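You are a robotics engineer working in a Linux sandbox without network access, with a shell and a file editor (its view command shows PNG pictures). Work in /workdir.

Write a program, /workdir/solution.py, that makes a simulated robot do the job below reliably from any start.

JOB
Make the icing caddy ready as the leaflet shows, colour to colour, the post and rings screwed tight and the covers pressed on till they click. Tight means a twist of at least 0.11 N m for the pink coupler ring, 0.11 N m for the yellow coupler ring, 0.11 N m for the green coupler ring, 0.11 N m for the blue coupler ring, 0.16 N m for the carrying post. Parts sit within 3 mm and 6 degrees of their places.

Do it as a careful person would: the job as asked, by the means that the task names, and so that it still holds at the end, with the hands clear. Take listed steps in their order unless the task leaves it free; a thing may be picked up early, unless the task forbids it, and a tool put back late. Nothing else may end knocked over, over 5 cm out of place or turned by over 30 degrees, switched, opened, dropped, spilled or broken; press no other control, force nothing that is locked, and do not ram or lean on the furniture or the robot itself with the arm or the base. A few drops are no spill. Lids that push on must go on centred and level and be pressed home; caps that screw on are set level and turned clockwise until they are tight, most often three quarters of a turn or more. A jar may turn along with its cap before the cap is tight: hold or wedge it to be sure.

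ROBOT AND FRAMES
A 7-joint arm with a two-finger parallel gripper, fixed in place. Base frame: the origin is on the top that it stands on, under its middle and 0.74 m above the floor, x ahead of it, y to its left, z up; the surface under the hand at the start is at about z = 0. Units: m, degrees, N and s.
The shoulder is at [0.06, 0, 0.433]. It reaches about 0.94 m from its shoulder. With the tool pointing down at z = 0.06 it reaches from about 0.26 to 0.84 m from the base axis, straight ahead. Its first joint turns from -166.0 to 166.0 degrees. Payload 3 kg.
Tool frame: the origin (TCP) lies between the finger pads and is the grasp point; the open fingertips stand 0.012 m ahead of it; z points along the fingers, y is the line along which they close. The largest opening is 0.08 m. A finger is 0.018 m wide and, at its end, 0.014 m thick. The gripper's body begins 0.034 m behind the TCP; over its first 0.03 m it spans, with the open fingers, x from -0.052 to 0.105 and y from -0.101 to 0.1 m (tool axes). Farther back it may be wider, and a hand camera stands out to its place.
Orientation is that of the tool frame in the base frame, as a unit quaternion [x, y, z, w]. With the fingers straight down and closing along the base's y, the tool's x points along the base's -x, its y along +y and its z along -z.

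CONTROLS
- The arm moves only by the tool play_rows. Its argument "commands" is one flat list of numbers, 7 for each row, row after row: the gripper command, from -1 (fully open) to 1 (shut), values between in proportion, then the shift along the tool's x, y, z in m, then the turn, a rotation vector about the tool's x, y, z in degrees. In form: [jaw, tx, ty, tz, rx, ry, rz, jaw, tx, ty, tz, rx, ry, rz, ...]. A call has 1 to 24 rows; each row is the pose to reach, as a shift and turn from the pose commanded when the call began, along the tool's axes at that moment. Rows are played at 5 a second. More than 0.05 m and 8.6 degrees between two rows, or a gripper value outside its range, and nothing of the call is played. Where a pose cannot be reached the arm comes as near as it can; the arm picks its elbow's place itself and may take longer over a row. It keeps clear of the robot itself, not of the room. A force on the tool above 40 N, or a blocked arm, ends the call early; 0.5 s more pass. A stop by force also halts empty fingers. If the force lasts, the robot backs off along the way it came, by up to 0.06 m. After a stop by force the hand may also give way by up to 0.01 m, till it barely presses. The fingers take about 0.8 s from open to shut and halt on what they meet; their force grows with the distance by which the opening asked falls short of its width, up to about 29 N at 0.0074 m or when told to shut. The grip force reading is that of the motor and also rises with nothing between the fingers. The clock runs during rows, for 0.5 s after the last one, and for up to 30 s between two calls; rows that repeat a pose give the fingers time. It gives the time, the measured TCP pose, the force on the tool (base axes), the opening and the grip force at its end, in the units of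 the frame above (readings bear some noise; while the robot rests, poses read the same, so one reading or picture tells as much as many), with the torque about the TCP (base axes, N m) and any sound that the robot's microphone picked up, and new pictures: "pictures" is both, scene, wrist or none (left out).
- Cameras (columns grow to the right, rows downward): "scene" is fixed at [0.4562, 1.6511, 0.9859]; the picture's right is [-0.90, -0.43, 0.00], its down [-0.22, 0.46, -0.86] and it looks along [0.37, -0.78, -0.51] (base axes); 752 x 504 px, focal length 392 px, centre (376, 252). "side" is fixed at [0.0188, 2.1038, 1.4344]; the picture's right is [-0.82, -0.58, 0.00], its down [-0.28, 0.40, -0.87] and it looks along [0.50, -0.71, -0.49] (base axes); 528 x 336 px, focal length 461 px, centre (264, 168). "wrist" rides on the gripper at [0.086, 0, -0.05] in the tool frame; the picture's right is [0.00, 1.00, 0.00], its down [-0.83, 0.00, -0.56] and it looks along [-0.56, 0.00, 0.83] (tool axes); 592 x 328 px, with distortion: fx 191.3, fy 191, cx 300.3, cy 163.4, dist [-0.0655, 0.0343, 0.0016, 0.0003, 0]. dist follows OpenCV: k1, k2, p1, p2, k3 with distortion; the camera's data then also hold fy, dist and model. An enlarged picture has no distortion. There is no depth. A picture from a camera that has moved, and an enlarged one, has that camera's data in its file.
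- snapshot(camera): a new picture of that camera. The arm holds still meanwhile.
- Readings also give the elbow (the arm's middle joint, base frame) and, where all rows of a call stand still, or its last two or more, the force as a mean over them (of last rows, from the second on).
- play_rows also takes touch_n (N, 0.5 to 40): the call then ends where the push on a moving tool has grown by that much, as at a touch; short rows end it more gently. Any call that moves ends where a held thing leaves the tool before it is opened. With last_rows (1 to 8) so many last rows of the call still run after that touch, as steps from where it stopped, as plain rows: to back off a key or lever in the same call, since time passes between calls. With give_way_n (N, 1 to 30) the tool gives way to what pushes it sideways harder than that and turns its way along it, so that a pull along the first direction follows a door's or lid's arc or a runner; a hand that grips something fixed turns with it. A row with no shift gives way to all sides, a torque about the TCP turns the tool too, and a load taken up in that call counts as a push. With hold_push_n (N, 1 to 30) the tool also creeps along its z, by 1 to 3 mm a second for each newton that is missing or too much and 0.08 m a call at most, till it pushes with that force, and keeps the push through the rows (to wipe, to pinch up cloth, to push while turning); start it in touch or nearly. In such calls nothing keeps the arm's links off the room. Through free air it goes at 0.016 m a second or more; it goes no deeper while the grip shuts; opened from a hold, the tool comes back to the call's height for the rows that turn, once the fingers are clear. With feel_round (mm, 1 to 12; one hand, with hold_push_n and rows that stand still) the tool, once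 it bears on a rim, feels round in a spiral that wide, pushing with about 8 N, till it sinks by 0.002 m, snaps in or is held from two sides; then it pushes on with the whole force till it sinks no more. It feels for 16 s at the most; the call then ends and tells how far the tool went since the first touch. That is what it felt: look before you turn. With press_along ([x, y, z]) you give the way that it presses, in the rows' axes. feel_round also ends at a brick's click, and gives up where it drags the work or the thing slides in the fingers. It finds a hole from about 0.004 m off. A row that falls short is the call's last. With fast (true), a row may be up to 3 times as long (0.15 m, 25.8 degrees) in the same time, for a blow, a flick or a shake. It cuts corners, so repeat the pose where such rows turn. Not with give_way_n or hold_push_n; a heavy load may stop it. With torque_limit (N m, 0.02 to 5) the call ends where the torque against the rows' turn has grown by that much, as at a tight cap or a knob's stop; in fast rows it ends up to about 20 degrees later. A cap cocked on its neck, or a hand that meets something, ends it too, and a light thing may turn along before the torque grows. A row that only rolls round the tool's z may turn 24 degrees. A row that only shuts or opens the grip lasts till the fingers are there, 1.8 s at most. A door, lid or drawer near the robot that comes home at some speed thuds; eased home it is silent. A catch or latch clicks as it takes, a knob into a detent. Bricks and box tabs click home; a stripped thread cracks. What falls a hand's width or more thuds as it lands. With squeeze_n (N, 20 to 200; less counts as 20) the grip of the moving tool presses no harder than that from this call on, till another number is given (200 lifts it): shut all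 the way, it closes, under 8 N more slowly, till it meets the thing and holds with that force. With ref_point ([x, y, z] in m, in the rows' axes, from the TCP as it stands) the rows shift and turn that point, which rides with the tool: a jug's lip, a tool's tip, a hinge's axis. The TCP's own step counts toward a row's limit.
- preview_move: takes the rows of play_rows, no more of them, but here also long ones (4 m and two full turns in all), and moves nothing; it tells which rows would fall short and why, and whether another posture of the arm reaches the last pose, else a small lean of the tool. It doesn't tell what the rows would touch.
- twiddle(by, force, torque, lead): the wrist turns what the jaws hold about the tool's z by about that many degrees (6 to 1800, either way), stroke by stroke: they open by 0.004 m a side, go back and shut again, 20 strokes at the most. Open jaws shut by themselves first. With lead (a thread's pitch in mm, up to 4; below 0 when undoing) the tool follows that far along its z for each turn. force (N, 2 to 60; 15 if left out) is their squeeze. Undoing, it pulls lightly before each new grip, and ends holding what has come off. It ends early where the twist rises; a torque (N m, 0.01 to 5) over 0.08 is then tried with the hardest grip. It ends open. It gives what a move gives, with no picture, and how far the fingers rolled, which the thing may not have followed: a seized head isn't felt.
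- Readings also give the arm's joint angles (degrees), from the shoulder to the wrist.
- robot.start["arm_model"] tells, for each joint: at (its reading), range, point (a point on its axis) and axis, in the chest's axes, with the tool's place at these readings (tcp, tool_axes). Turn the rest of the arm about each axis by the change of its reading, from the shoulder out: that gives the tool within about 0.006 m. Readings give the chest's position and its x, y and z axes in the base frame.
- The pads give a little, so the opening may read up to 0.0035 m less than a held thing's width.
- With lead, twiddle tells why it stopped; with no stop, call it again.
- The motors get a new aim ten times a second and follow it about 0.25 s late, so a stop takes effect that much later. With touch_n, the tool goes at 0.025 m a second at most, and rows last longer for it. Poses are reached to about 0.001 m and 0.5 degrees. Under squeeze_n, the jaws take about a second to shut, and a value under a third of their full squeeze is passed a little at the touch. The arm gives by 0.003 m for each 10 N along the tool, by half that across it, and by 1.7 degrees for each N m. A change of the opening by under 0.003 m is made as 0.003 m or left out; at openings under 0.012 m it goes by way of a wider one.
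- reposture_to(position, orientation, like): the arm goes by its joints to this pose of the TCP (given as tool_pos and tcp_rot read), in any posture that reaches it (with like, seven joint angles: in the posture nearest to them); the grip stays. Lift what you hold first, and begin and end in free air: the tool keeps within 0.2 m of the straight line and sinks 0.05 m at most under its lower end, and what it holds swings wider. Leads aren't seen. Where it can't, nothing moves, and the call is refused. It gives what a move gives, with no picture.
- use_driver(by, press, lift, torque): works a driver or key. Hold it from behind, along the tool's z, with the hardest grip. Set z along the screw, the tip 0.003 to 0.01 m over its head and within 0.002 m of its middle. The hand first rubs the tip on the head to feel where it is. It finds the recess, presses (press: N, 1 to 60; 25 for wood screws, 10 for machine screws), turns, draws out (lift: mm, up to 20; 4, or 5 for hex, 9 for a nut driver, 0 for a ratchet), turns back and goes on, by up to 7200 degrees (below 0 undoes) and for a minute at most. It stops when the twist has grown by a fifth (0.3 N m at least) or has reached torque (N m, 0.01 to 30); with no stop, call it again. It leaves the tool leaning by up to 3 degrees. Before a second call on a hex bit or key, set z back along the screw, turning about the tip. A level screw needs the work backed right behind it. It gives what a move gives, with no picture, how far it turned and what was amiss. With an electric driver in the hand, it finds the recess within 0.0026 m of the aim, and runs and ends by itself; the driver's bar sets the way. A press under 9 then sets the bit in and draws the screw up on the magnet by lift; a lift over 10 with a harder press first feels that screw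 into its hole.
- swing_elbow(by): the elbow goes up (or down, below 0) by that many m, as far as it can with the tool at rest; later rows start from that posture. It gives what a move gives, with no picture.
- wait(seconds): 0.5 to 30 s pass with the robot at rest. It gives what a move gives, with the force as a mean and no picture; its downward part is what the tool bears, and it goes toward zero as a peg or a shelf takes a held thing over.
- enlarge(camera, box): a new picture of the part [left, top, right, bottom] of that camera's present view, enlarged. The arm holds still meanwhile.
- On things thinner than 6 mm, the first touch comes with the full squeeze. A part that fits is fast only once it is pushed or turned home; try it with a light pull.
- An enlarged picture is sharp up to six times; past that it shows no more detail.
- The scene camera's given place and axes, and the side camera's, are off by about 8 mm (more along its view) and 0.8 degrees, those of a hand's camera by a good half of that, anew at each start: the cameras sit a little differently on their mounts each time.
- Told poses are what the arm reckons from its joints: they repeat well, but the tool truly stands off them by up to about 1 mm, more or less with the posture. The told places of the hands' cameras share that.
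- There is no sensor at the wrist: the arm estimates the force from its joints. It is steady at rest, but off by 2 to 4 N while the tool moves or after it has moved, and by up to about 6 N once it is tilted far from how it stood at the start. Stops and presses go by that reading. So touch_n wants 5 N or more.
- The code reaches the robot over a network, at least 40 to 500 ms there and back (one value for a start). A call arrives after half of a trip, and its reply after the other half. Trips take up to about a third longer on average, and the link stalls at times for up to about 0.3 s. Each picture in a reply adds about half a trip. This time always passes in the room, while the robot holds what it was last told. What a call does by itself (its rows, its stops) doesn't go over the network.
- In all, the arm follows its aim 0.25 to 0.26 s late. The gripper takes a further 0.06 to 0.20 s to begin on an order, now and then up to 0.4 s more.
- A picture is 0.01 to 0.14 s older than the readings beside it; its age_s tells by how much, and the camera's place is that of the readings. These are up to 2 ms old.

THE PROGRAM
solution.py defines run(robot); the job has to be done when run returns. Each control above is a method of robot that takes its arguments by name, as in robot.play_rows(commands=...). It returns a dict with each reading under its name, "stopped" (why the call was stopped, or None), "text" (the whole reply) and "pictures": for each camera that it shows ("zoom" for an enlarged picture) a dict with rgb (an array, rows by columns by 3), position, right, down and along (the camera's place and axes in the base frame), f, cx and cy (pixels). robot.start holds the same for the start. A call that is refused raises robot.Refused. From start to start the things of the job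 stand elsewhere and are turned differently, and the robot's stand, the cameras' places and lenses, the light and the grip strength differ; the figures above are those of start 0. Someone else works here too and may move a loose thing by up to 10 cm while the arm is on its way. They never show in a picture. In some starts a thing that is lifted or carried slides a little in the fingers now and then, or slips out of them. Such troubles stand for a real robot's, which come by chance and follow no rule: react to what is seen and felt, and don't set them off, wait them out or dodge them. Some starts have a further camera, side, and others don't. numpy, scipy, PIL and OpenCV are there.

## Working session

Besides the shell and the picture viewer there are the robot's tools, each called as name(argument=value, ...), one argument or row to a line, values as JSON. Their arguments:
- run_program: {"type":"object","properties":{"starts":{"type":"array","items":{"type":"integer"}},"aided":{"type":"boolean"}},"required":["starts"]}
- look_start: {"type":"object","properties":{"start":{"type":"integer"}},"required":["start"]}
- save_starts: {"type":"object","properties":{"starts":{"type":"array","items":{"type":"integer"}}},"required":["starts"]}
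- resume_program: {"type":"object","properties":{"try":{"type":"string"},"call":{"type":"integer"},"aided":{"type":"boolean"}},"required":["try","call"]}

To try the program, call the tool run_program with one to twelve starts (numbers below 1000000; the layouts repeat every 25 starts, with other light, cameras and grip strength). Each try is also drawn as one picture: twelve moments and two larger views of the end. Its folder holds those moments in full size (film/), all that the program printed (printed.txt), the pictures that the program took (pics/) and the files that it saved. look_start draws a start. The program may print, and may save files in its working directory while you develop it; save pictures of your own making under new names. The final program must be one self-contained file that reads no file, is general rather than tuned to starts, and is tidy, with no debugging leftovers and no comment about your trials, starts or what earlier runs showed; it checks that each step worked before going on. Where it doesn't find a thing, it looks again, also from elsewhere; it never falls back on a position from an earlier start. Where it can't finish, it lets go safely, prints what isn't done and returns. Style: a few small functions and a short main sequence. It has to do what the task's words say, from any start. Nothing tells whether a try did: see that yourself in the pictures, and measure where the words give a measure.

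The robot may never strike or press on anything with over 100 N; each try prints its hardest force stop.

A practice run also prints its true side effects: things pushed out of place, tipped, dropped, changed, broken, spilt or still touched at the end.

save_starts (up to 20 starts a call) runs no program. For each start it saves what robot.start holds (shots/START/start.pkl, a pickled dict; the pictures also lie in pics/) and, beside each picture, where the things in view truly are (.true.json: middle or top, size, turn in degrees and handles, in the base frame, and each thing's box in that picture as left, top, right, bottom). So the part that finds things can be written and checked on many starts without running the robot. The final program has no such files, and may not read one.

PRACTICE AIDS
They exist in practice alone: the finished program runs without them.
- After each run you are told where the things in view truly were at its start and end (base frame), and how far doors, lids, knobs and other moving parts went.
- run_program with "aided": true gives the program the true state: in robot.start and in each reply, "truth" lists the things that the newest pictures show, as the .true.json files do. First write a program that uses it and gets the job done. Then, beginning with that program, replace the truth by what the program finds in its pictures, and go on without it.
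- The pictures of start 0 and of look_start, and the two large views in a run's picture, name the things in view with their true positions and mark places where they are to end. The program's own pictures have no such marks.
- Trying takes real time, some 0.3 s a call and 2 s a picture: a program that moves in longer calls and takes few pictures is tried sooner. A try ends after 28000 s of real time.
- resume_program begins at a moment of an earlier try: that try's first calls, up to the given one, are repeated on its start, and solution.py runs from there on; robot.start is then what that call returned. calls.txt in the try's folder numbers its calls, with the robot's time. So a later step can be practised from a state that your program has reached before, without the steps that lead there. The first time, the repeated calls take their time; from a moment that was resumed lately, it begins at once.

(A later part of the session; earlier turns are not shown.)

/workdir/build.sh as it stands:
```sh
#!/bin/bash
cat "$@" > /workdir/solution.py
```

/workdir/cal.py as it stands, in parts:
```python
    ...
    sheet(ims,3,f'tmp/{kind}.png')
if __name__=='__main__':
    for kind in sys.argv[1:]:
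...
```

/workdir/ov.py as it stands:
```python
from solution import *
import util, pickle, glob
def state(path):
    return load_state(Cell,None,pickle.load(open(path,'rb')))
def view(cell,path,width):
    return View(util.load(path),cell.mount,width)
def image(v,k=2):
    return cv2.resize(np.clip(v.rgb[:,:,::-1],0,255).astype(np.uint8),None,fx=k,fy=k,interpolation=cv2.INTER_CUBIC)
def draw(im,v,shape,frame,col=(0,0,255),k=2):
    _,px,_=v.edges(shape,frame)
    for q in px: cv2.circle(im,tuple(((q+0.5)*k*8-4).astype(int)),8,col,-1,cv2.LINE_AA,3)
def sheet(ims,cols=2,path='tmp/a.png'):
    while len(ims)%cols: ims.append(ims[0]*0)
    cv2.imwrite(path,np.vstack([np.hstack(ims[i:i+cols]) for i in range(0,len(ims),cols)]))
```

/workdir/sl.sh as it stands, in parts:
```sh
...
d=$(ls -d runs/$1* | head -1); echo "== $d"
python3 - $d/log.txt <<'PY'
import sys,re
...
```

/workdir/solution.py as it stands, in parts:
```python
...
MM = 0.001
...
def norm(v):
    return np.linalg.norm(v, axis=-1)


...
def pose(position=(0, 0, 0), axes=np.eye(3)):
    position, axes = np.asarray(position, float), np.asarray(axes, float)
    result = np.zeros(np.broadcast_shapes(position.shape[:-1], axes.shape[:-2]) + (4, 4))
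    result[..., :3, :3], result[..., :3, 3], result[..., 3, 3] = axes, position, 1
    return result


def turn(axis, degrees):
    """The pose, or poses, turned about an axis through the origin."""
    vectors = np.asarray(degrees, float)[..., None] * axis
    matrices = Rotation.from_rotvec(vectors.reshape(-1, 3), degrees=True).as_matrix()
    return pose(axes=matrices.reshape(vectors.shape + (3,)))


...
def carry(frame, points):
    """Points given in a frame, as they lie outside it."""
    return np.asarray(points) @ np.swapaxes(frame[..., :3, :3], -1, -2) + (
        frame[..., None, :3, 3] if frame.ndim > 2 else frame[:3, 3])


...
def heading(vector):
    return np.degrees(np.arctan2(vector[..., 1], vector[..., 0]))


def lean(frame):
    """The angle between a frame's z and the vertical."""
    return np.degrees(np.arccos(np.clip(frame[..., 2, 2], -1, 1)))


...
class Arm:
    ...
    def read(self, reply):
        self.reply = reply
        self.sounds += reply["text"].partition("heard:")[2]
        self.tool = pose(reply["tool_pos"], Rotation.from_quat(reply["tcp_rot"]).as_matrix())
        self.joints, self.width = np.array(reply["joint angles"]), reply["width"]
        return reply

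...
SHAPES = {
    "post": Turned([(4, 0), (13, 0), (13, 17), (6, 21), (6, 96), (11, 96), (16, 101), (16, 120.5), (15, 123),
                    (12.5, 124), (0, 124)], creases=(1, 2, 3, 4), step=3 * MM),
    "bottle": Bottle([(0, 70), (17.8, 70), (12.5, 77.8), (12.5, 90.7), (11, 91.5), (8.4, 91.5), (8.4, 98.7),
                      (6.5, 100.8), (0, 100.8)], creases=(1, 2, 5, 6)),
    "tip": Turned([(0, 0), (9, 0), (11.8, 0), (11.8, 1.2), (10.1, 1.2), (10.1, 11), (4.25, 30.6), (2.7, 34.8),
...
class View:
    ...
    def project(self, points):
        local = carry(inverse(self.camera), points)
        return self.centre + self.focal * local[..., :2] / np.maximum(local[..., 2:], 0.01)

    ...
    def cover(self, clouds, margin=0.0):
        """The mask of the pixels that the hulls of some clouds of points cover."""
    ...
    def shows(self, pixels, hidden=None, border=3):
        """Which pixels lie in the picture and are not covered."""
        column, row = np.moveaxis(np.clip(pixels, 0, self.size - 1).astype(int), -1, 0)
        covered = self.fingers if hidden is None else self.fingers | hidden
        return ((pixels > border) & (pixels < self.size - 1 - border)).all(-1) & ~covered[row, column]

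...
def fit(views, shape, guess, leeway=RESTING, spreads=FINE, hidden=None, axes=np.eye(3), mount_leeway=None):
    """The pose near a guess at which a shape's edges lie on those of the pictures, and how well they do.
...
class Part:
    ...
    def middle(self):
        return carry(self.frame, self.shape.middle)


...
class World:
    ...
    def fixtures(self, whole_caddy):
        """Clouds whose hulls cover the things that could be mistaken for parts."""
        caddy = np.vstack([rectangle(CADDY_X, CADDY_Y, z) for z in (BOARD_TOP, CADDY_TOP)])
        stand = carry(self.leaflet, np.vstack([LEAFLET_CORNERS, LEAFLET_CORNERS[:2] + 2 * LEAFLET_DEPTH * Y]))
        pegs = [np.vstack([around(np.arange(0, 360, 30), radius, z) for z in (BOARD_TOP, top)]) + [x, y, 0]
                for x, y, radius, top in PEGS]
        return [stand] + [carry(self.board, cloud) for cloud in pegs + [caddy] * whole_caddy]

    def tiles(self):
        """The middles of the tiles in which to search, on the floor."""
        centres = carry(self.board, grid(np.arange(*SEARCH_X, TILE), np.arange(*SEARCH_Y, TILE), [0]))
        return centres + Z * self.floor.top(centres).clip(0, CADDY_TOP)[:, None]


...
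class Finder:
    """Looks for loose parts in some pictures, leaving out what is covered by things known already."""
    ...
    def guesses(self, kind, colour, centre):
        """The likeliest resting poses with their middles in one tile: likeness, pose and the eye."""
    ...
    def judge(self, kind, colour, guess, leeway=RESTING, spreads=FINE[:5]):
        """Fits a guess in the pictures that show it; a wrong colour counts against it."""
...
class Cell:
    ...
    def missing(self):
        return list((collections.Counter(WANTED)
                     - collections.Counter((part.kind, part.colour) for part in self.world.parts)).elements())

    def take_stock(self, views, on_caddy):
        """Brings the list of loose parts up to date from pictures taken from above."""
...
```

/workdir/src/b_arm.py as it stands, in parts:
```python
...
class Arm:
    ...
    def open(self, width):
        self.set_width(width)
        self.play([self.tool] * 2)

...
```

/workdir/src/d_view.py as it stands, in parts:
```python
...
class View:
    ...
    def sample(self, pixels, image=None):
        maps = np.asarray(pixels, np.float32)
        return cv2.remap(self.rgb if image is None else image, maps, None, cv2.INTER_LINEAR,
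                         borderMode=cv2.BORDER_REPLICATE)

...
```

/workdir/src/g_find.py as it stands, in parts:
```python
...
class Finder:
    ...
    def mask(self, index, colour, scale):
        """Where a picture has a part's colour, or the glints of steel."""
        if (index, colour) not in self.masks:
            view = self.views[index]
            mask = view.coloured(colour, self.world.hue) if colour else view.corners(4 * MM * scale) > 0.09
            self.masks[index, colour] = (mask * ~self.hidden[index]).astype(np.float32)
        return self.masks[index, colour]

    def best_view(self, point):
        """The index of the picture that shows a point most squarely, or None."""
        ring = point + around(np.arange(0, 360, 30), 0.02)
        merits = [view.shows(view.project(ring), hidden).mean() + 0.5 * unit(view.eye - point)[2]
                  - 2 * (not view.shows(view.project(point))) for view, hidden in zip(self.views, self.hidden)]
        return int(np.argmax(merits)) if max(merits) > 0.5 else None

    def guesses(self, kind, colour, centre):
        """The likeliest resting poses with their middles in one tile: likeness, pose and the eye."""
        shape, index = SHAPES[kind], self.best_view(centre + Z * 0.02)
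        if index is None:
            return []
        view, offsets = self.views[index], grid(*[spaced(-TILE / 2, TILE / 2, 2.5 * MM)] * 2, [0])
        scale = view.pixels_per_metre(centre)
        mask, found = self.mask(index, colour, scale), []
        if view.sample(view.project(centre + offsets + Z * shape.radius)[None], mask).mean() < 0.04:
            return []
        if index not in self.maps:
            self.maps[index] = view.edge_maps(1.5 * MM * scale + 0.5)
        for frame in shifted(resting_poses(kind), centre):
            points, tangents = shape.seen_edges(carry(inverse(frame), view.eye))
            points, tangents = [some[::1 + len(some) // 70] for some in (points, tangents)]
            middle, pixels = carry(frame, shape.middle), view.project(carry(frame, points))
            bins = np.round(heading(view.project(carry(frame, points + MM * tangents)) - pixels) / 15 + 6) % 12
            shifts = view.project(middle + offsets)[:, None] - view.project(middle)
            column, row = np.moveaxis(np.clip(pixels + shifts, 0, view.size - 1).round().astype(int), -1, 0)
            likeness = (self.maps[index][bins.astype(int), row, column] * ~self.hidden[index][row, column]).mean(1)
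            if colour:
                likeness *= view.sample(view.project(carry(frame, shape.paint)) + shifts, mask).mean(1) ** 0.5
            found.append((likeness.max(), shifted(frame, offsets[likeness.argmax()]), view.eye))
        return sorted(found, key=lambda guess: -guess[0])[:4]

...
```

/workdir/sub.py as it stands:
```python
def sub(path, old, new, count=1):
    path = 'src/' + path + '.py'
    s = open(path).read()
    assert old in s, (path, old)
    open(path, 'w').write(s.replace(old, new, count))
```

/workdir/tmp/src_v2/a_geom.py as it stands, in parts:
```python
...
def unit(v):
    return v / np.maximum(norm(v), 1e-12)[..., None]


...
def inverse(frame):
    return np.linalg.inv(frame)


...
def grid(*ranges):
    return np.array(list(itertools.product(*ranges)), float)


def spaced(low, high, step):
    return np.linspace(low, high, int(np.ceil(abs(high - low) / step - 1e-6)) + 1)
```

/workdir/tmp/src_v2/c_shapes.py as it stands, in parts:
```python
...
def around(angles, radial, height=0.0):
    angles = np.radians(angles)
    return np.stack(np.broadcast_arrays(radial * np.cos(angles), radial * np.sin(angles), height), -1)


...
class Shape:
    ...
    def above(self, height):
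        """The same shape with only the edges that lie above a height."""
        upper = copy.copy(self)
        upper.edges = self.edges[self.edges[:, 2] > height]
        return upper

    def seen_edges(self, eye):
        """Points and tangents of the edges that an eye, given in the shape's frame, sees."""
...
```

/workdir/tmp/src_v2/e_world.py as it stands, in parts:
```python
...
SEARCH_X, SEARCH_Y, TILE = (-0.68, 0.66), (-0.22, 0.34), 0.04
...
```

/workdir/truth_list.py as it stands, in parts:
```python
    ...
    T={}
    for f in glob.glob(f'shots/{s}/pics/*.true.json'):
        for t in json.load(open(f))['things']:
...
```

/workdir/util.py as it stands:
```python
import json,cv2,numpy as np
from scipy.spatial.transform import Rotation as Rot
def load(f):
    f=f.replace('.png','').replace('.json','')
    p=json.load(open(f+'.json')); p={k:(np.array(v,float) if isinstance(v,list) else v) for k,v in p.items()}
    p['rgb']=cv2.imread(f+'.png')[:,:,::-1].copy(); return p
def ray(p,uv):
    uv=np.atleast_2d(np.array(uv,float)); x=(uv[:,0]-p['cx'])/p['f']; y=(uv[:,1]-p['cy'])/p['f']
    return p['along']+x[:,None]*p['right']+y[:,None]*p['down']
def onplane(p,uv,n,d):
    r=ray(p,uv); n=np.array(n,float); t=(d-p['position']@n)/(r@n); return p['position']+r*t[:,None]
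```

View /workdir/tmp/a.png

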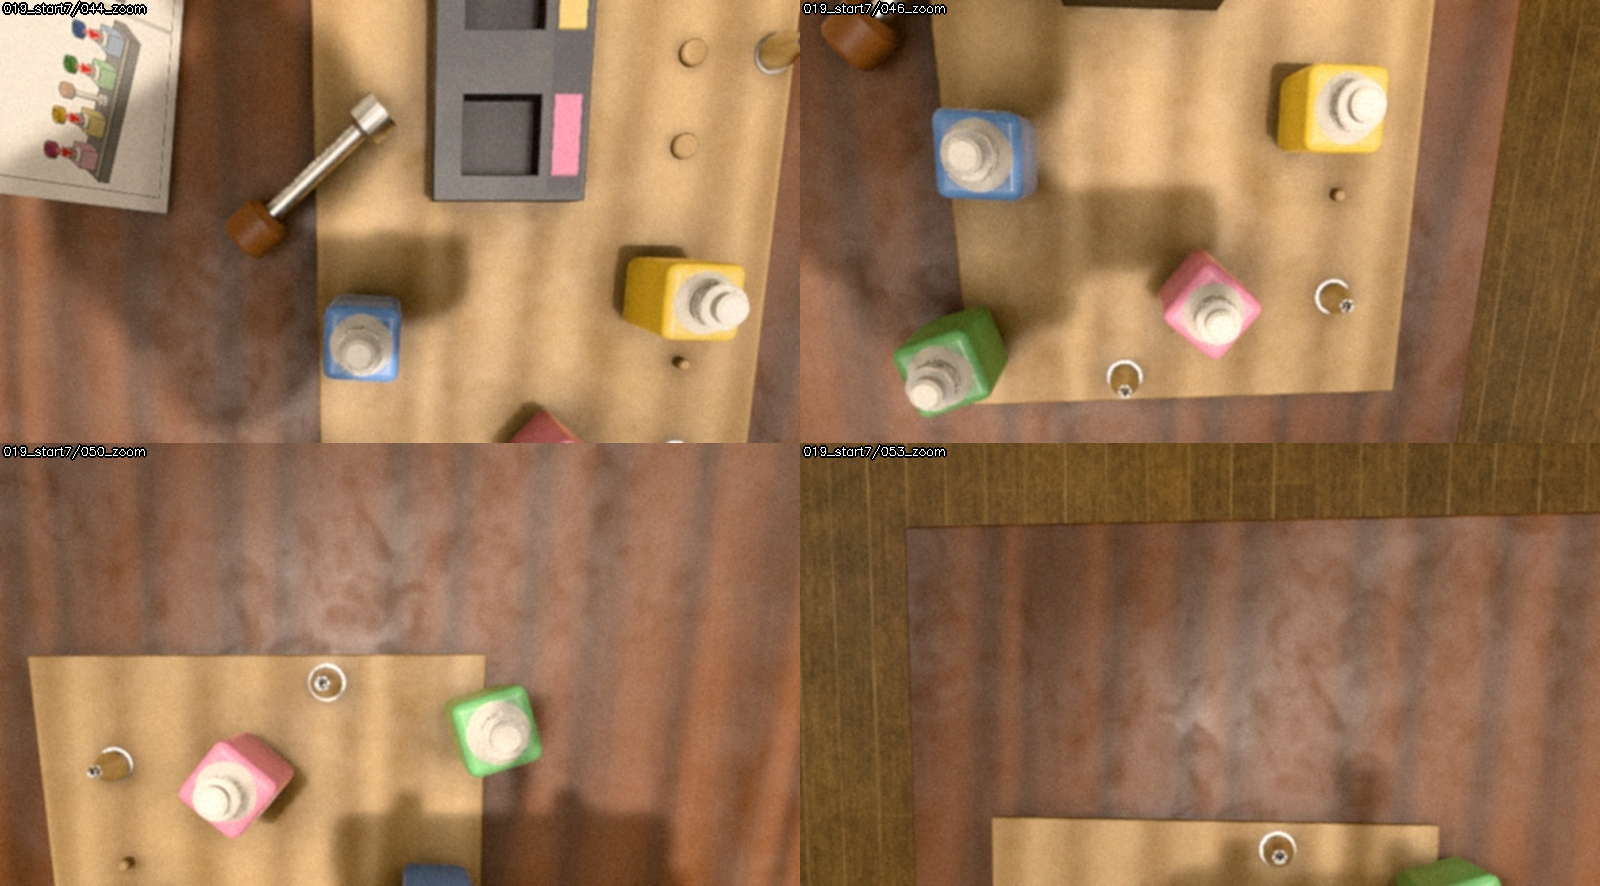

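```bash
cd /workdir && ls shots/7 shots/7/pics; python3 -c "
import json;t=json.load(open('shots/7/pics/000_scene.true.json'));print(type(t)); print(t[0] if isinstance(t,list) else list(t.items())[:2])" | cut -c1-600; cat data.py; cat runs/019_start7/printed.txt | cut -c1-300 | head -20
```

```text
shots/7:
pics
start.pkl

shots/7/pics:
000_scene.json
000_scene.png
000_scene.true.json
000_side.json
000_side.png
000_side.true.json
000_wrist.json
000_wrist.png
000_wrist.true.json
<class 'dict'>
[('time_s', 0.0), ('things', [{'name': 'pink icing bottle', 'centre': [0.847, -0.011, 0.065], 'size': [0.044, 0.044, 0.101], 'yaw': 4.0, 'tilt': 0, 'foot_top_z': [0.014, 0.115], 'box': [496, 278, 510, 299]}, {'name': 'star piping tip', 'centre': [0.853, -0.091, 0.032], 'size': [0.024, 0.022, 0.035], 'yaw': -162.0, 'tilt': 0, 'foot_top_z': [0.014, 0.049]}, {'name': 'yellow icing bottle', 'centre': [0.819, 0.116, 0.065], 'size': [0.044, 0.044, 0.101], 'yaw': 134.0, 'tilt': 0, 'foot_top_z': [0.014, 0.115], 'box': [491, 298, 506, 319]}, {'name': 'star piping tip', 'centre': [0.757, 0.262, 0.032], 
from solution import *
import pickle
np.set_printoptions(precision=4,suppress=True,linewidth=160)
def load_run(d):
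    pic,tp,tr,log=pickle.load(open(d+'/log.pkl','rb'))
    m=Mount(pic,pose(tp,Rotation.from_quat(tr).as_matrix()))
    V={}; truth={}
    for tag,p,w,q,t in log:
        V.setdefault(tag,[]).append(View(p,m,w))
        for x in t or []: truth[(x['name'],tuple(x['centre']))]=x
    c=spot_caddy(V['wide'][0]).frame
    c,q,_=fit(V['cal'],CADDY,c,(0.02,0.02,0.005,0.05,0.05,10),(8*MM,6*MM,4*MM)+FINE,mount_leeway=(0.005,)*3+(0.5,)*3)
    return m,V,c,list(truth.values())
def bgr(v): return np.clip(v.rgb[:,:,::-1],0,255).astype(np.uint8).copy()
missing [('bottle', 'pink')]
```

```bash
cd /workdir && cat > t8.py <<'EOF'
# detection on the survey pictures of runs/019: t8.py START... (V=1 verbose)
import sys,os,json,glob,time,pickle
from ov import *
import solution
def truth(s):
    T={}
    for f in glob.glob(f'shots/{s}/pics/*.true.json'):
        for x in json.load(open(f))['things']: T[x['name'],tuple(x['centre'])]=x
    return list(T.values())
def setup(s,second=False):
    d=f'runs/019_start{s}'
    cell=state(sorted(glob.glob(d+'/state_*.pkl'))[-1]); W=cell.world
    pics=sorted(glob.glob(d+'/pics/*_zoom.png'))
    L=open(d+'/log.txt').read(); n0=L[:L.index('mount')].count(' pic'); n1=L[:L.index('found')].count(' pic')
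    views=[view(cell,p,0.08) for p in (pics[n1:] if second else pics[n0:n1])]
    W.parts=[]; W.blanks=[]
    return cell,W,views
def report(W,s):
    T=truth(s); out=[]
    for p in W.parts:
        tt=[x for x in T if p.kind in x['name'].split()[-1] and (not p.colour or p.colour in x['name'])]
        if not tt: continue
        e=min(tt,key=lambda x:norm(np.array(x['centre'])-p.middle)); d=(p.middle-e['centre'])*1e3
        if norm(d)>3: out.append(f"{p} {d.round(0)} lean {lean(p.frame):.0f}/{e['tilt']}")
    return out
if __name__=='__main__':
  for s in sys.argv[1:]:
    cell,W,views=setup(s); Q=[]
    def dbg(*a):
        if a[0]=='found':
            Q.append(a[2])
            if a[2]<0.55 or os.environ.get('V'): print('    %5.0f'%(time.time()-t0),a[1],'q%.2f ev%.0f'%(a[2],a[3]),a[4].round(3),round(a[5]))
    solution.dbg=dbg; t0=time.time()
    cell.take_stock(views,False)
    print('start',s,'missing',cell.missing(),'minq %.2f'%min(Q),'%.0fs'%(time.time()-t0),report(W,s),flush=True)
EOF
./build.sh src/[a-z]_*.py dev.py; cat > tmp/x.py <<'EOF'
import sys; sys.path.insert(0,'.')
from t8 import *
cell,W,views=setup(7)
F=Finder(views,W,[v.cover(W.fixtures(True),2*MM) for v in views])
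T=[x for x in truth(7) if 'bottle' in x['name']]
for x in T:
    col=x['name'].split()[0]
    g=pose([*x['centre'][:2],0.014])@turn(Z,x['yaw'])
    f=F.judge('bottle',col,g); f2=fit([v for v in views if v.shows(v.project(carry(g,Z*0.05)),border=12)],SHAPES['bottle'],g)
    print(col,x['centre'],x['yaw'],'judge q%.2f'%f.quality,'raw %.2f'%f2.quality,(f.frame-g)[:3,3]*1e3,heading(f.frame[:3,0]))
    G=[gg for c in W.tiles() if norm(c[:2]-x['centre'][:2])<0.06 for gg in F.guesses('bottle',col,c)]
    G.sort(key=lambda g:-g[0])
    for l,fr,eye in G[:6]: print('    %.2f'%l,(carry(fr,SHAPES['bottle'].middle)-x['centre'])*1e3,round(lean(fr)),heading(fr[:3,0]).round())
EOF
python3 tmp/x.py
```

```text
pink [0.847, -0.011, 0.065] 4.0 judge q0.60 raw 0.60 [-0.68 -0.12  0.  ] -1.2221250140996545
    0.38 [ 5.99 -1.51 -0.6 ] 0 15.0
    0.35 [ 8.49 -1.51 -0.6 ] 0 0.0
    0.33 [ 5.99 -4.01 -0.6 ] 0 75.0
    0.31 [-13.08   5.7  -29.  ] 90 -24.0
    0.30 [ 10.99  -1.51 -29.  ] 90 0.0
    0.28 [-18.08  -6.8  -29.  ] 90 -168.0
yellow [0.819, 0.116, 0.065] 134.0 judge q0.63 raw 0.63 [-1.6   0.31  0.  ] 133.44556461217277
    0.80 [-0.66  1.84 -0.6 ] 0 45.0
    0.75 [-0.66 -0.66 -0.6 ] 0 30.0
    0.73 [-0.66  1.84 -0.6 ] 0 60.0
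    0.57 [-3.16  1.84 -0.6 ] 0 75.0
    0.41 [  9.97   7.76 -29.  ] 90 36.0
    0.40 [  9.97  17.76 -29.  ] 90 48.0
green [0.762, -0.144, 0.065] -28.0 judge q0.64 raw 0.64 [-0.73  0.23  0.  ] -27.63831546915265
    0.67 [-1.57  0.27 -0.6 ] 0 60.0
    0.61 [-1.57  0.27 -0.6 ] 0 75.0
    0.56 [-1.57  0.27 -0.6 ] 0 45.0
    0.44 [ -6.57   0.27 -29.  ] 90 144.0
    0.43 [ -9.7   -0.66 -14.6 ] 0 60.0
    0.40 [ -9.7   -0.66 -43.  ] 90 144.0
blue [0.7, -0.038, 0.065] -138.0 judge q0.64 raw 0.64 [-0.55 -0.44  0.  ] -138.54615858668907
    0.40 [-4.86 -1.31 -0.6 ] 0 60.0
    0.38 [-4.86 -1.31 -0.6 ] 0 30.0
    0.37 [-4.86 -1.31 -0.6 ] 0 15.0
    0.34 [-4.86 -3.81 -0.6 ] 0 45.0
    0.33 [-6.43 -9.45 -0.6 ] 0 60.0
    0.31 [-3.93 -9.45 -0.6 ] 0 30.0
```

```bash
cd /workdir && python3 - <<'EOF'
import collections,re
for run in ['018_start0','019_start7','019_start2']:
    L=[l.split() for l in open(f'runs/{run}/log.txt') if len(l.split())>1]
    T=collections.Counter(); N=collections.Counter(); last=0
    for t in L:
        try: now=float(t[0])
        except: continue
        k=t[1] if not t[1].startswith('#') else t[2]
        T[k]+=now-last; N[k]+=1; last=now
    print(run,[(k,int(v),N[k]) for k,v in T.most_common(9)])
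EOF
nproc; python3 -c "import cv2,numpy;print(cv2.__version__,numpy.__version__)"
```

```text
018_start0 [('play', 1640, 401), ('pic', 82, 115), ('options', 66, 32), ('found', 63, 19), ('refit', 5, 31), ('seated', 2, 31), ('STATE', 1, 54), ('grip', 1, 24), ('support', 1, 13)]
019_start7 [('found', 399, 19), ('play', 127, 37), ('pic', 26, 26), ('mount', 1, 1), ('missing', 0, 1), ('STATE', 0, 1)]
019_start2 [('found', 364, 17), ('play', 90, 25), ('pic', 19, 16), ('mount', 2, 1), ('missing', 0, 1), ('STATE', 0, 1)]
2
4.12.0 2.3.5
```

```bash
cd /workdir && python3 - <<'EOF'
from sub import sub
sub('g_find','''    def best_view(self, point):
        """The index of the picture that shows a point most squarely, or None."""
        ring = point + around(np.arange(0, 360, 30), 0.02)
        merits = [view.shows(view.project(ring), hidden).mean() + 0.5 * unit(view.eye - point)[2]
                  - 2 * (not view.shows(view.project(point))) for view, hidden in zip(self.views, self.hidden)]
        return int(np.argmax(merits)) if max(merits) > 0.5 else None
''','''    def best_view(self, point, size):
        """The index of the picture that best shows so large a thing on a point of the floor, or None."""
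        ring = point + around(np.arange(0, 360, 30), 0.02, 0.02)
        box = point + around(np.arange(0, 360, 30), (TILE + size) / 2, np.tile([0, size], 6))
        merits = [view.shows(view.project(ring), hidden).mean() + view.shows(view.project(box)).mean()
                  + 0.5 * unit(view.eye - point)[2] - 3 * (not view.shows(view.project(ring.mean(0))))
                  for view, hidden in zip(self.views, self.hidden)]
        return int(np.argmax(merits)) if max(merits) > 0.7 else None
''')
sub('g_find','shape, index = SHAPES[kind], self.best_view(centre + Z * 0.02)','shape, index = SHAPES[kind], self.best_view(centre, SHAPES[kind].length)')
EOF
./build.sh src/[a-z]_*.py dev.py; (python3 t8.py 7 3 12 & python3 t8.py 1 2 4; wait)
```

```text
start 1 missing [] minq 0.58 45s []
        3 pink bottle q0.21 ev-66 [ 0.85 -0.01  0.06] 0
       11 blue bottle q0.39 ev-4 [ 0.7  -0.04  0.06] 0
start 7 missing [('bottle', 'pink')] minq 0.21 73s ['blue bottle [-3. -3. -1.] lean 0/0']
        9 green bottle q0.54 ev51 [ 0.79 -0.04  0.06] 0
       44 post q0.45 ev21 [ 0.9  -0.    0.03] 88
start 2 missing [] minq 0.45 76s []
        3 pink bottle q0.34 ev-28 [0.62 0.09 0.05] 0
       54 tip q0.54 ev35 [0.55 0.36 0.02] 107
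start 3 missing [('bottle', 'pink')] minq 0.34 54s ['tip [ 26.   4. -10.] lean 107/0']
start 4 missing [] minq 0.56 43s []
        2 pink bottle q0.54 ev40 [ 0.59 -0.01  0.06] 0
        6 yellow bottle q0.40 ev1 [0.71 0.03 0.06] 0
        8 green bottle q0.12 ev-47 [0.59 0.36 0.04] 90
       45 blue ring q0.53 ev39 [0.3  0.32 0.02] 0
start 12 missing [('bottle', 'green')] minq 0.12 64s ['pink bottle [ 3. -4. -1.] lean 0/0', 'yellow bottle [ -8. 199.  -1.] lean 0/0', 'blue bottle [ 4. -2. -1.] lean 0/0', 'post [ 3. -2. -0.] lean 88/88', 'pink ring [ 4. -1. -0.] lean 0/0', 'blue ring [ 4. -1. -0.] lean 0/0', 'yellow cover [ 3. -0. -0.] lean 90/90', 'blue cover [  1.  -1. -14.] lean 90/90', 'tip [ -44. -192.   -1.] lean 0/0']
```

```bash
cd /workdir && cat > tmp/x.py <<'EOF'
import sys; sys.path.insert(0,'.')
from t8 import *
ims=[]
for s,col in ((7,'pink'),(7,'blue'),(3,'pink')):
    cell,W,views=setup(s)
    F=Finder(views,W,[v.cover(W.fixtures(True),2*MM) for v in views])
    x=[x for x in truth(s) if col+' icing bottle' in x['name']][0]
    g=pose([*x['centre'][:2],0.014])@turn(Z,x['yaw'])
    c=min(W.tiles(),key=lambda c:norm(c[:2]-g[:2,3])); i=F.best_view(c,0.1); v=views[i]
    G=F.guesses('bottle',col,c); print(s,col,i,[round(g[0],2) for g in G])
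    im=image(v,3); draw(im,v,SHAPES['bottle'],g,(255,0,0),3); draw(im,v,SHAPES['bottle'],G[0][1],(0,0,255),3)
    for q in v.project(carry(g,SHAPES['bottle'].paint)): cv2.circle(im,tuple((q*3).astype(int)),4,(0,255,0),1)
    m=cv2.resize(F.mask(i,col,0),None,fx=3,fy=3); m=(np.dstack([m,m,cv2.resize(F.maps[i].max(0).astype(np.float32),None,fx=3,fy=3)])*255).astype(np.uint8)
    u=(v.project(carry(g,Z*0.06))*3).astype(int); cut=lambda a:cv2.getRectSubPix(a,(420,420),(float(u[0]),float(u[1])))
    ims+=[cut(im),cut(m)]
sheet(ims[::2]+ims[1::2],3)
EOF
python3 tmp/x.py
```

```text
7 pink 8 [np.float32(0.26), np.float32(0.24), np.float32(0.23), np.float32(0.23)]
7 blue 6 [np.float32(0.4), np.float32(0.38), np.float32(0.37), np.float32(0.34)]
3 pink 8 [np.float32(0.34), np.float32(0.34), np.float32(0.32), np.float32(0.28)]
```

View /workdir/tmp/a.png

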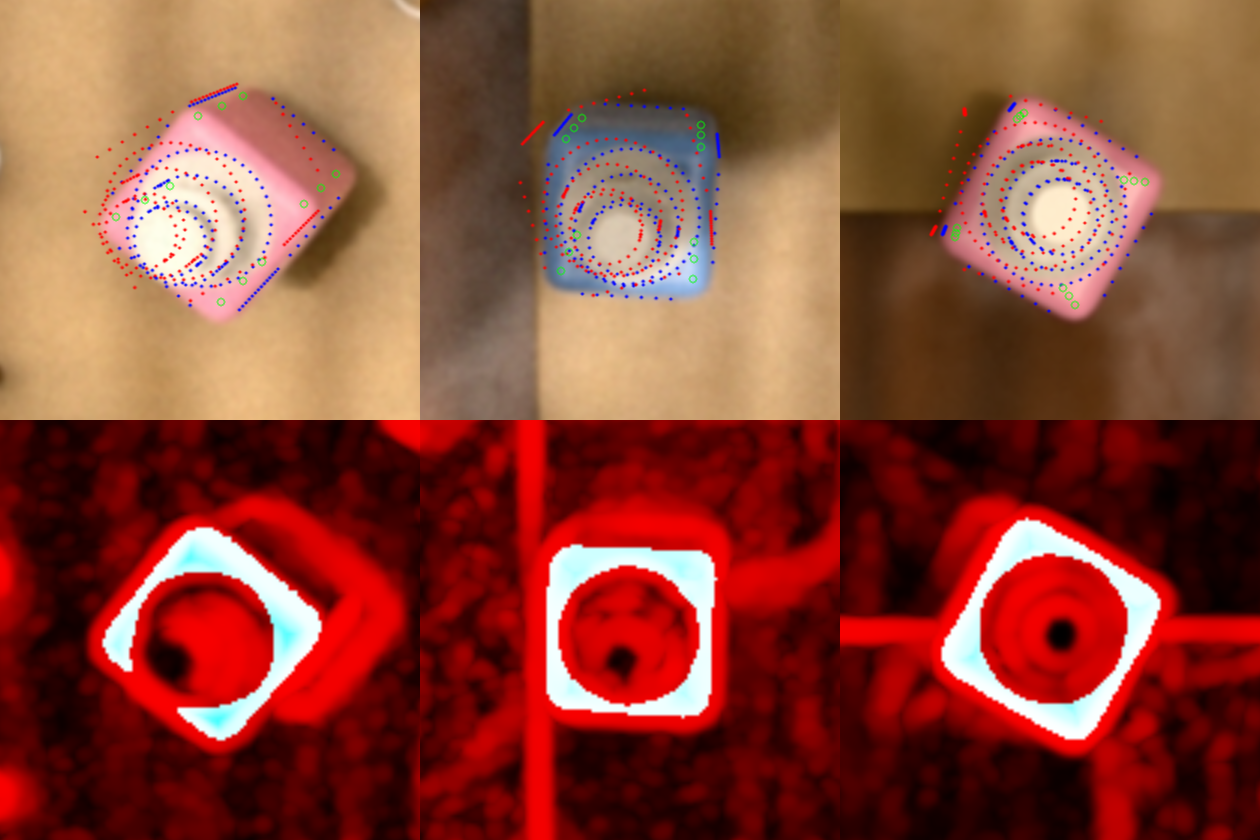

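```bash
cd /workdir && python3 - <<'EOF'
from sub import sub
sub('c_shapes','''        self.paint = np.vstack([corners * [0.8, 0.8, 0] + Z * height for height in (0.01, 0.035, 0.06)])
''','''        angles = grid((45, 135, 225, 315), (-12, 0, 12)).sum(1)
        self.paint = np.vstack([around(angles, self.HALF, height * MM) for height in (8, 28, 48, 68)])
''')
sub('c_shapes','''    def inside(self, points):
        radius, height, skin''','''    def painted(self, frame):
        """Points at which the part shows its colour from above."""
        points = carry(frame, self.paint)
        return points[points[:, 2] > points[:, 2].max() - 18 * MM]

    def inside(self, points):
        radius, height, skin''')
sub('g_find','view.project(carry(frame, shape.paint)) + shifts','view.project(shape.painted(frame)) + shifts')
sub('g_find','view.project(carry(found.frame, shape.paint))[None]','view.project(shape.painted(found.frame))[None]')
EOF
./build.sh src/[a-z]_*.py dev.py; (python3 t8.py 7 3 12 5 6 & python3 t8.py 1 2 4 8 9 10; wait)
```

```text
start 1 missing [] minq 0.58 33s []
        2 pink bottle q0.30 ev-36 [ 0.85 -0.02  0.06] 0
        9 blue bottle q0.37 ev-12 [ 0.7  -0.04  0.06] 0
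start 7 missing [('bottle', 'pink')] minq 0.30 52s ['blue bottle [-4.  3. -1.] lean 0/0']
        6 green bottle q0.54 ev51 [ 0.79 -0.04  0.06] 0
       33 post q0.45 ev21 [ 0.9  -0.    0.03] 88
start 2 missing [] minq 0.45 59s []
        2 pink bottle q0.36 ev-17 [0.62 0.09 0.06] 0
       43 tip q0.54 ev35 [0.55 0.36 0.02] 107
start 3 missing [] minq 0.36 43s ['pink bottle [-4. -3. -1.] lean 0/0', 'tip [ 26.   4. -10.] lean 107/0']
start 4 missing [] minq 0.56 32s []
        2 pink bottle q0.53 ev35 [ 0.59 -0.01  0.06] 0
        4 yellow bottle q0.37 ev-15 [ 0.73 -0.17  0.05] 0
       34 blue ring q0.53 ev39 [0.3  0.32 0.02] 0
start 12 missing [] minq 0.37 52s ['pink bottle [ 4. -2. -1.] lean 0/0', 'yellow bottle [  6.  -0. -15.] lean 0/0', 'green bottle [ 3. -2. -1.] lean 0/0', 'blue bottle [ 4. -2. -1.] lean 0/0', 'post [ 3. -2. -0.] lean 88/88', 'pink ring [ 4. -1. -0.] lean 0/0', 'blue ring [ 4. -1. -0.] lean 0/0', 'yellow cover [ 3. -0. -0.] lean 90/90', 'blue cover [  1.  -1. -14.] lean 90/90', 'tip [ -44. -192.   -1.] lean 0/0']
start 8 missing [] minq 0.66 42s ['green cover [  3.   3. -14.] lean 90/90']
start 5 missing [] minq 0.64 42s []
start 9 missing [] minq 0.61 39s []
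start 6 missing [] minq 0.64 46s []
       35 green cover q0.40 ev0 [0.18 0.46 0.03] 90
start 10 missing [] minq 0.40 41s ['green cover [  -7. -254.   -0.] lean 90/90']
```

```bash
cd /workdir && cat > tmp/x.py <<'EOF'
import sys; sys.path.insert(0,'.')
from t8 import *
for s,col in ((7,'pink'),(7,'blue'),(3,'pink')):
    cell,W,views=setup(s); shape=SHAPES['bottle']
    F=Finder(views,W,[v.cover(W.fixtures(True),2*MM) for v in views])
    x=[x for x in truth(s) if col+' icing bottle' in x['name']][0]
    g=pose([*x['centre'][:2],0.014])@turn(Z,x['yaw'])
    g=F.judge('bottle',col,g).frame
    c=min(W.tiles(),key=lambda c:norm(c[:2]-g[:2,3])); i=F.best_view(c,0.1); v=views[i]
    G=F.guesses('bottle',col,c); print(s,col,i,c,g[:3,3],[round(float(g[0]),2) for g in G])
    points,tangents=shape.seen_edges(carry(inverse(g),v.eye)); pixels=v.project(carry(g,points))
    bins=(np.round(heading(v.project(carry(g,points+MM*tangents))-pixels)/15+6)%12).astype(int)
    px=pixels.round().astype(int)
    print('  edge',F.maps[i][bins,px[:,1],px[:,0]].mean(),'paint',v.sample(v.project(shape.painted(g))[None],F.mask(i,col,0)).mean(), 'gate',v.sample(v.project(c + grid(*[spaced(-TILE / 2, TILE / 2, 2.5 * MM)] * 2, [0]) + Z * shape.radius)[None], F.mask(i,col,0)).mean())
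    print('  offs',(carry(G[0][1],shape.middle)-carry(g,shape.middle))*1e3)
EOF
python3 tmp/x.py
```

```text
7 pink 8 [ 0.87 -0.01  0.01] [ 0.85 -0.01  0.01] [0.23, 0.22, 0.22, 0.22]
  edge 0.80927926 paint 1.0 gate 0.18778047
  offs [ 16.67  11.11 -28.4 ]
7 blue 6 [ 0.68 -0.04  0.01] [ 0.7  -0.04  0.01] [0.44, 0.43, 0.4, 0.37]
  edge 0.8625923 paint 1.0 gate 0.18603009
  offs [-4.3   4.13 -0.  ]
3 pink 8 [0.6  0.09 0.01] [0.63 0.09 0.01] [0.32, 0.31, 0.26, 0.25]
  edge 0.8702944 paint 1.0 gate 0.1954916
  offs [-5.55 -1.19 -0.  ]
```

```bash
cd /workdir && python3 - <<'EOF'
from sub import sub
sub('g_find','''        view, offsets = self.views[index], grid(*[spaced(-TILE / 2, TILE / 2, 2.5 * MM)] * 2, [0])
''','''        view = self.views[index]
        offsets = grid(*[spaced(-TILE / 2, TILE / 2, 2.5 * MM)] * 2, [0]) @ self.world.board[:3, :3].T
''')
EOF
./build.sh src/[a-z]_*.py dev.py; (python3 t8.py 7 3 12 5 6 & python3 t8.py 1 2 4 8 9 10; wait)
```

```text
start 1 missing [] minq 0.58 27s []
       25 post q0.50 ev31 [0.61 0.01 0.01] 88
start 7 missing [] minq 0.50 42s []
        5 green bottle q0.54 ev52 [ 0.79 -0.04  0.06] 0
       24 post q0.49 ev37 [ 0.9  -0.    0.03] 88
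start 2 missing [] minq 0.49 41s []
       29 tip q0.55 ev34 [0.55 0.4  0.02] 107
start 3 missing [] minq 0.55 29s ['tip [ 20.  38. -10.] lean 107/0']
start 4 missing [] minq 0.56 23s []
        2 pink bottle q0.53 ev35 [ 0.59 -0.01  0.06] 0
        3 yellow bottle q0.49 ev28 [ 0.73 -0.17  0.06] 0
        4 green bottle q0.53 ev47 [0.71 0.03 0.06] 0
       22 yellow ring q0.54 ev44 [0.27 0.44 0.02] 0
       24 blue ring q0.53 ev38 [0.3  0.32 0.02] 0
start 12 missing [] minq 0.49 34s ['pink bottle [ 4. -2. -1.] lean 0/0', 'yellow bottle [ 4. -1. -1.] lean 0/0', 'green bottle [ 3. -2. -1.] lean 0/0', 'blue bottle [ 4. -3. -1.] lean 0/0', 'post [ 3. -2. -0.] lean 88/88', 'pink ring [ 4. -1. -0.] lean 0/0', 'blue ring [ 4. -1. -0.] lean 0/0', 'yellow cover [ 3. -0. -0.] lean 90/90', 'blue cover [  1.  -2. -14.] lean 90/90', 'tip [ -43. -192.   -1.] lean 0/0', 'tip [ 2.  3. -1.] lean 0/0']
start 8 missing [] minq 0.66 24s ['green cover [  3.   3. -14.] lean 90/90']
start 5 missing [] minq 0.64 33s []
start 9 missing [] minq 0.61 29s []
start 6 missing [] minq 0.64 30s []
       14 pink ring q0.54 ev37 [0.41 0.54 0.03] 142
start 10 missing [] minq 0.54 26s ['pink ring [-0. -3.  9.] lean 142/0']
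```

```bash
cd /workdir && grep mount runs/019_start*/log.txt | cut -c6-75; cat > tmp/x.py <<'EOF'
import sys; sys.path.insert(0,'.')
from t8 import *
import solution
solution.dbg=lambda *a:None
ims=[]
for s,kind,col,near in ((3,'tip',None,(0.55,0.38)),(8,'cover','green',None),(10,'ring','pink',None),(12,'cover','blue',None)):
    cell,W,views=setup(s); cell.take_stock(views,False)
    P=[p for p in W.parts if (p.kind,p.colour)==(kind,col)]
    p=min(P,key=lambda p:norm(p.middle[:2]-near)) if near else P[0]
    print(s,p,p.middle,carry(inverse(W.board),p.middle),[(x['centre'],x['tilt'],x['foot_top_z']) for x in truth(s) if kind in x['name'].split()[-1] and (not col or col in x['name'])])
    vs=sorted(views,key=lambda v:norm(v.project(p.middle)-v.size/2))[:3]
    for v in vs:
        im=image(v,3); draw(im,v,p.shape,p.frame,(0,0,255),3)
        u=(v.project(p.middle)*3); ims.append(cv2.getRectSubPix(im,(330,260),(float(u[0]),float(u[1]))))
sheet(ims,3)
EOF
python3 tmp/x.py
```

```text
019_start1/log.txt:    49 mount [-3.68  4.53 -3.48] [-0.27 -0.04  0.27
019_start10/log.txt:    54 mount [ 1.06 -0.22  1.5 ] [-0.13 -0.23 -0.2
019_start11/log.txt:    57 mount [-1.03 -1.41  4.66] [0.09 0.48 0.1 ] 
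019_start12/log.txt:    53 mount [ 4.41  2.14 -3.09] [ 0.66 -0.5  -0.6
019_start2/log.txt:    47 mount [ 0.94  2.01 -5.02] [ 0.05 -0.25  0.21
019_start3/log.txt:    51 mount [-1.6  -3.36 -5.8 ] [ 0.08 -0.18 -0.03
019_start4/log.txt:    46 mount [-1.09 -0.27  2.28] [-0.21  0.18  0.1 
019_start5/log.txt:    51 mount [-1.44  0.07  9.39] [-0.15 -0.03 -0.23
019_start6/log.txt:    54 mount [-2.05  3.29 -1.67] [-0.41 -0.22 -0.16
019_start7/log.txt:    49 mount [-3.27  2.41 -5.68] [ 0.27  0.01 -0.23
019_start8/log.txt:    46 mount [ 0.31 -3.09  5.56] [-0.13 -0.42 -0.42
019_start9/log.txt:    49 mount [ 1.22 -0.21 -5.4 ] [ 0.13 -0.08 -0.32
3 tip [0.55 0.4  0.02] [-0.14 -0.12  0.02] [([0.571, 0.225, 0.032], 0, [0.014, 0.049]), ([0.527, 0.361, 0.032], 0, [0.014, 0.049]), ([0.514, 0.558, 0.008], 107, [-0.01, 0.025]), ([0.368, 0.3, 0.032], 0, [0.014, 0.049])]
8 green cover [0.56 0.41 0.01] [ 0.11 -0.19  0.01] [([0.557, 0.409, 0.028], 90, [0.014, 0.042])]
10 pink ring [0.41 0.54 0.03] [ 0.06 -0.13  0.03] [([0.415, 0.547, 0.023], 0, [0.014, 0.032])]
12 blue cover [0.22 0.34 0.01] [0.3  0.1  0.01] [([0.219, 0.343, 0.028], 90, [0.014, 0.042])]
```

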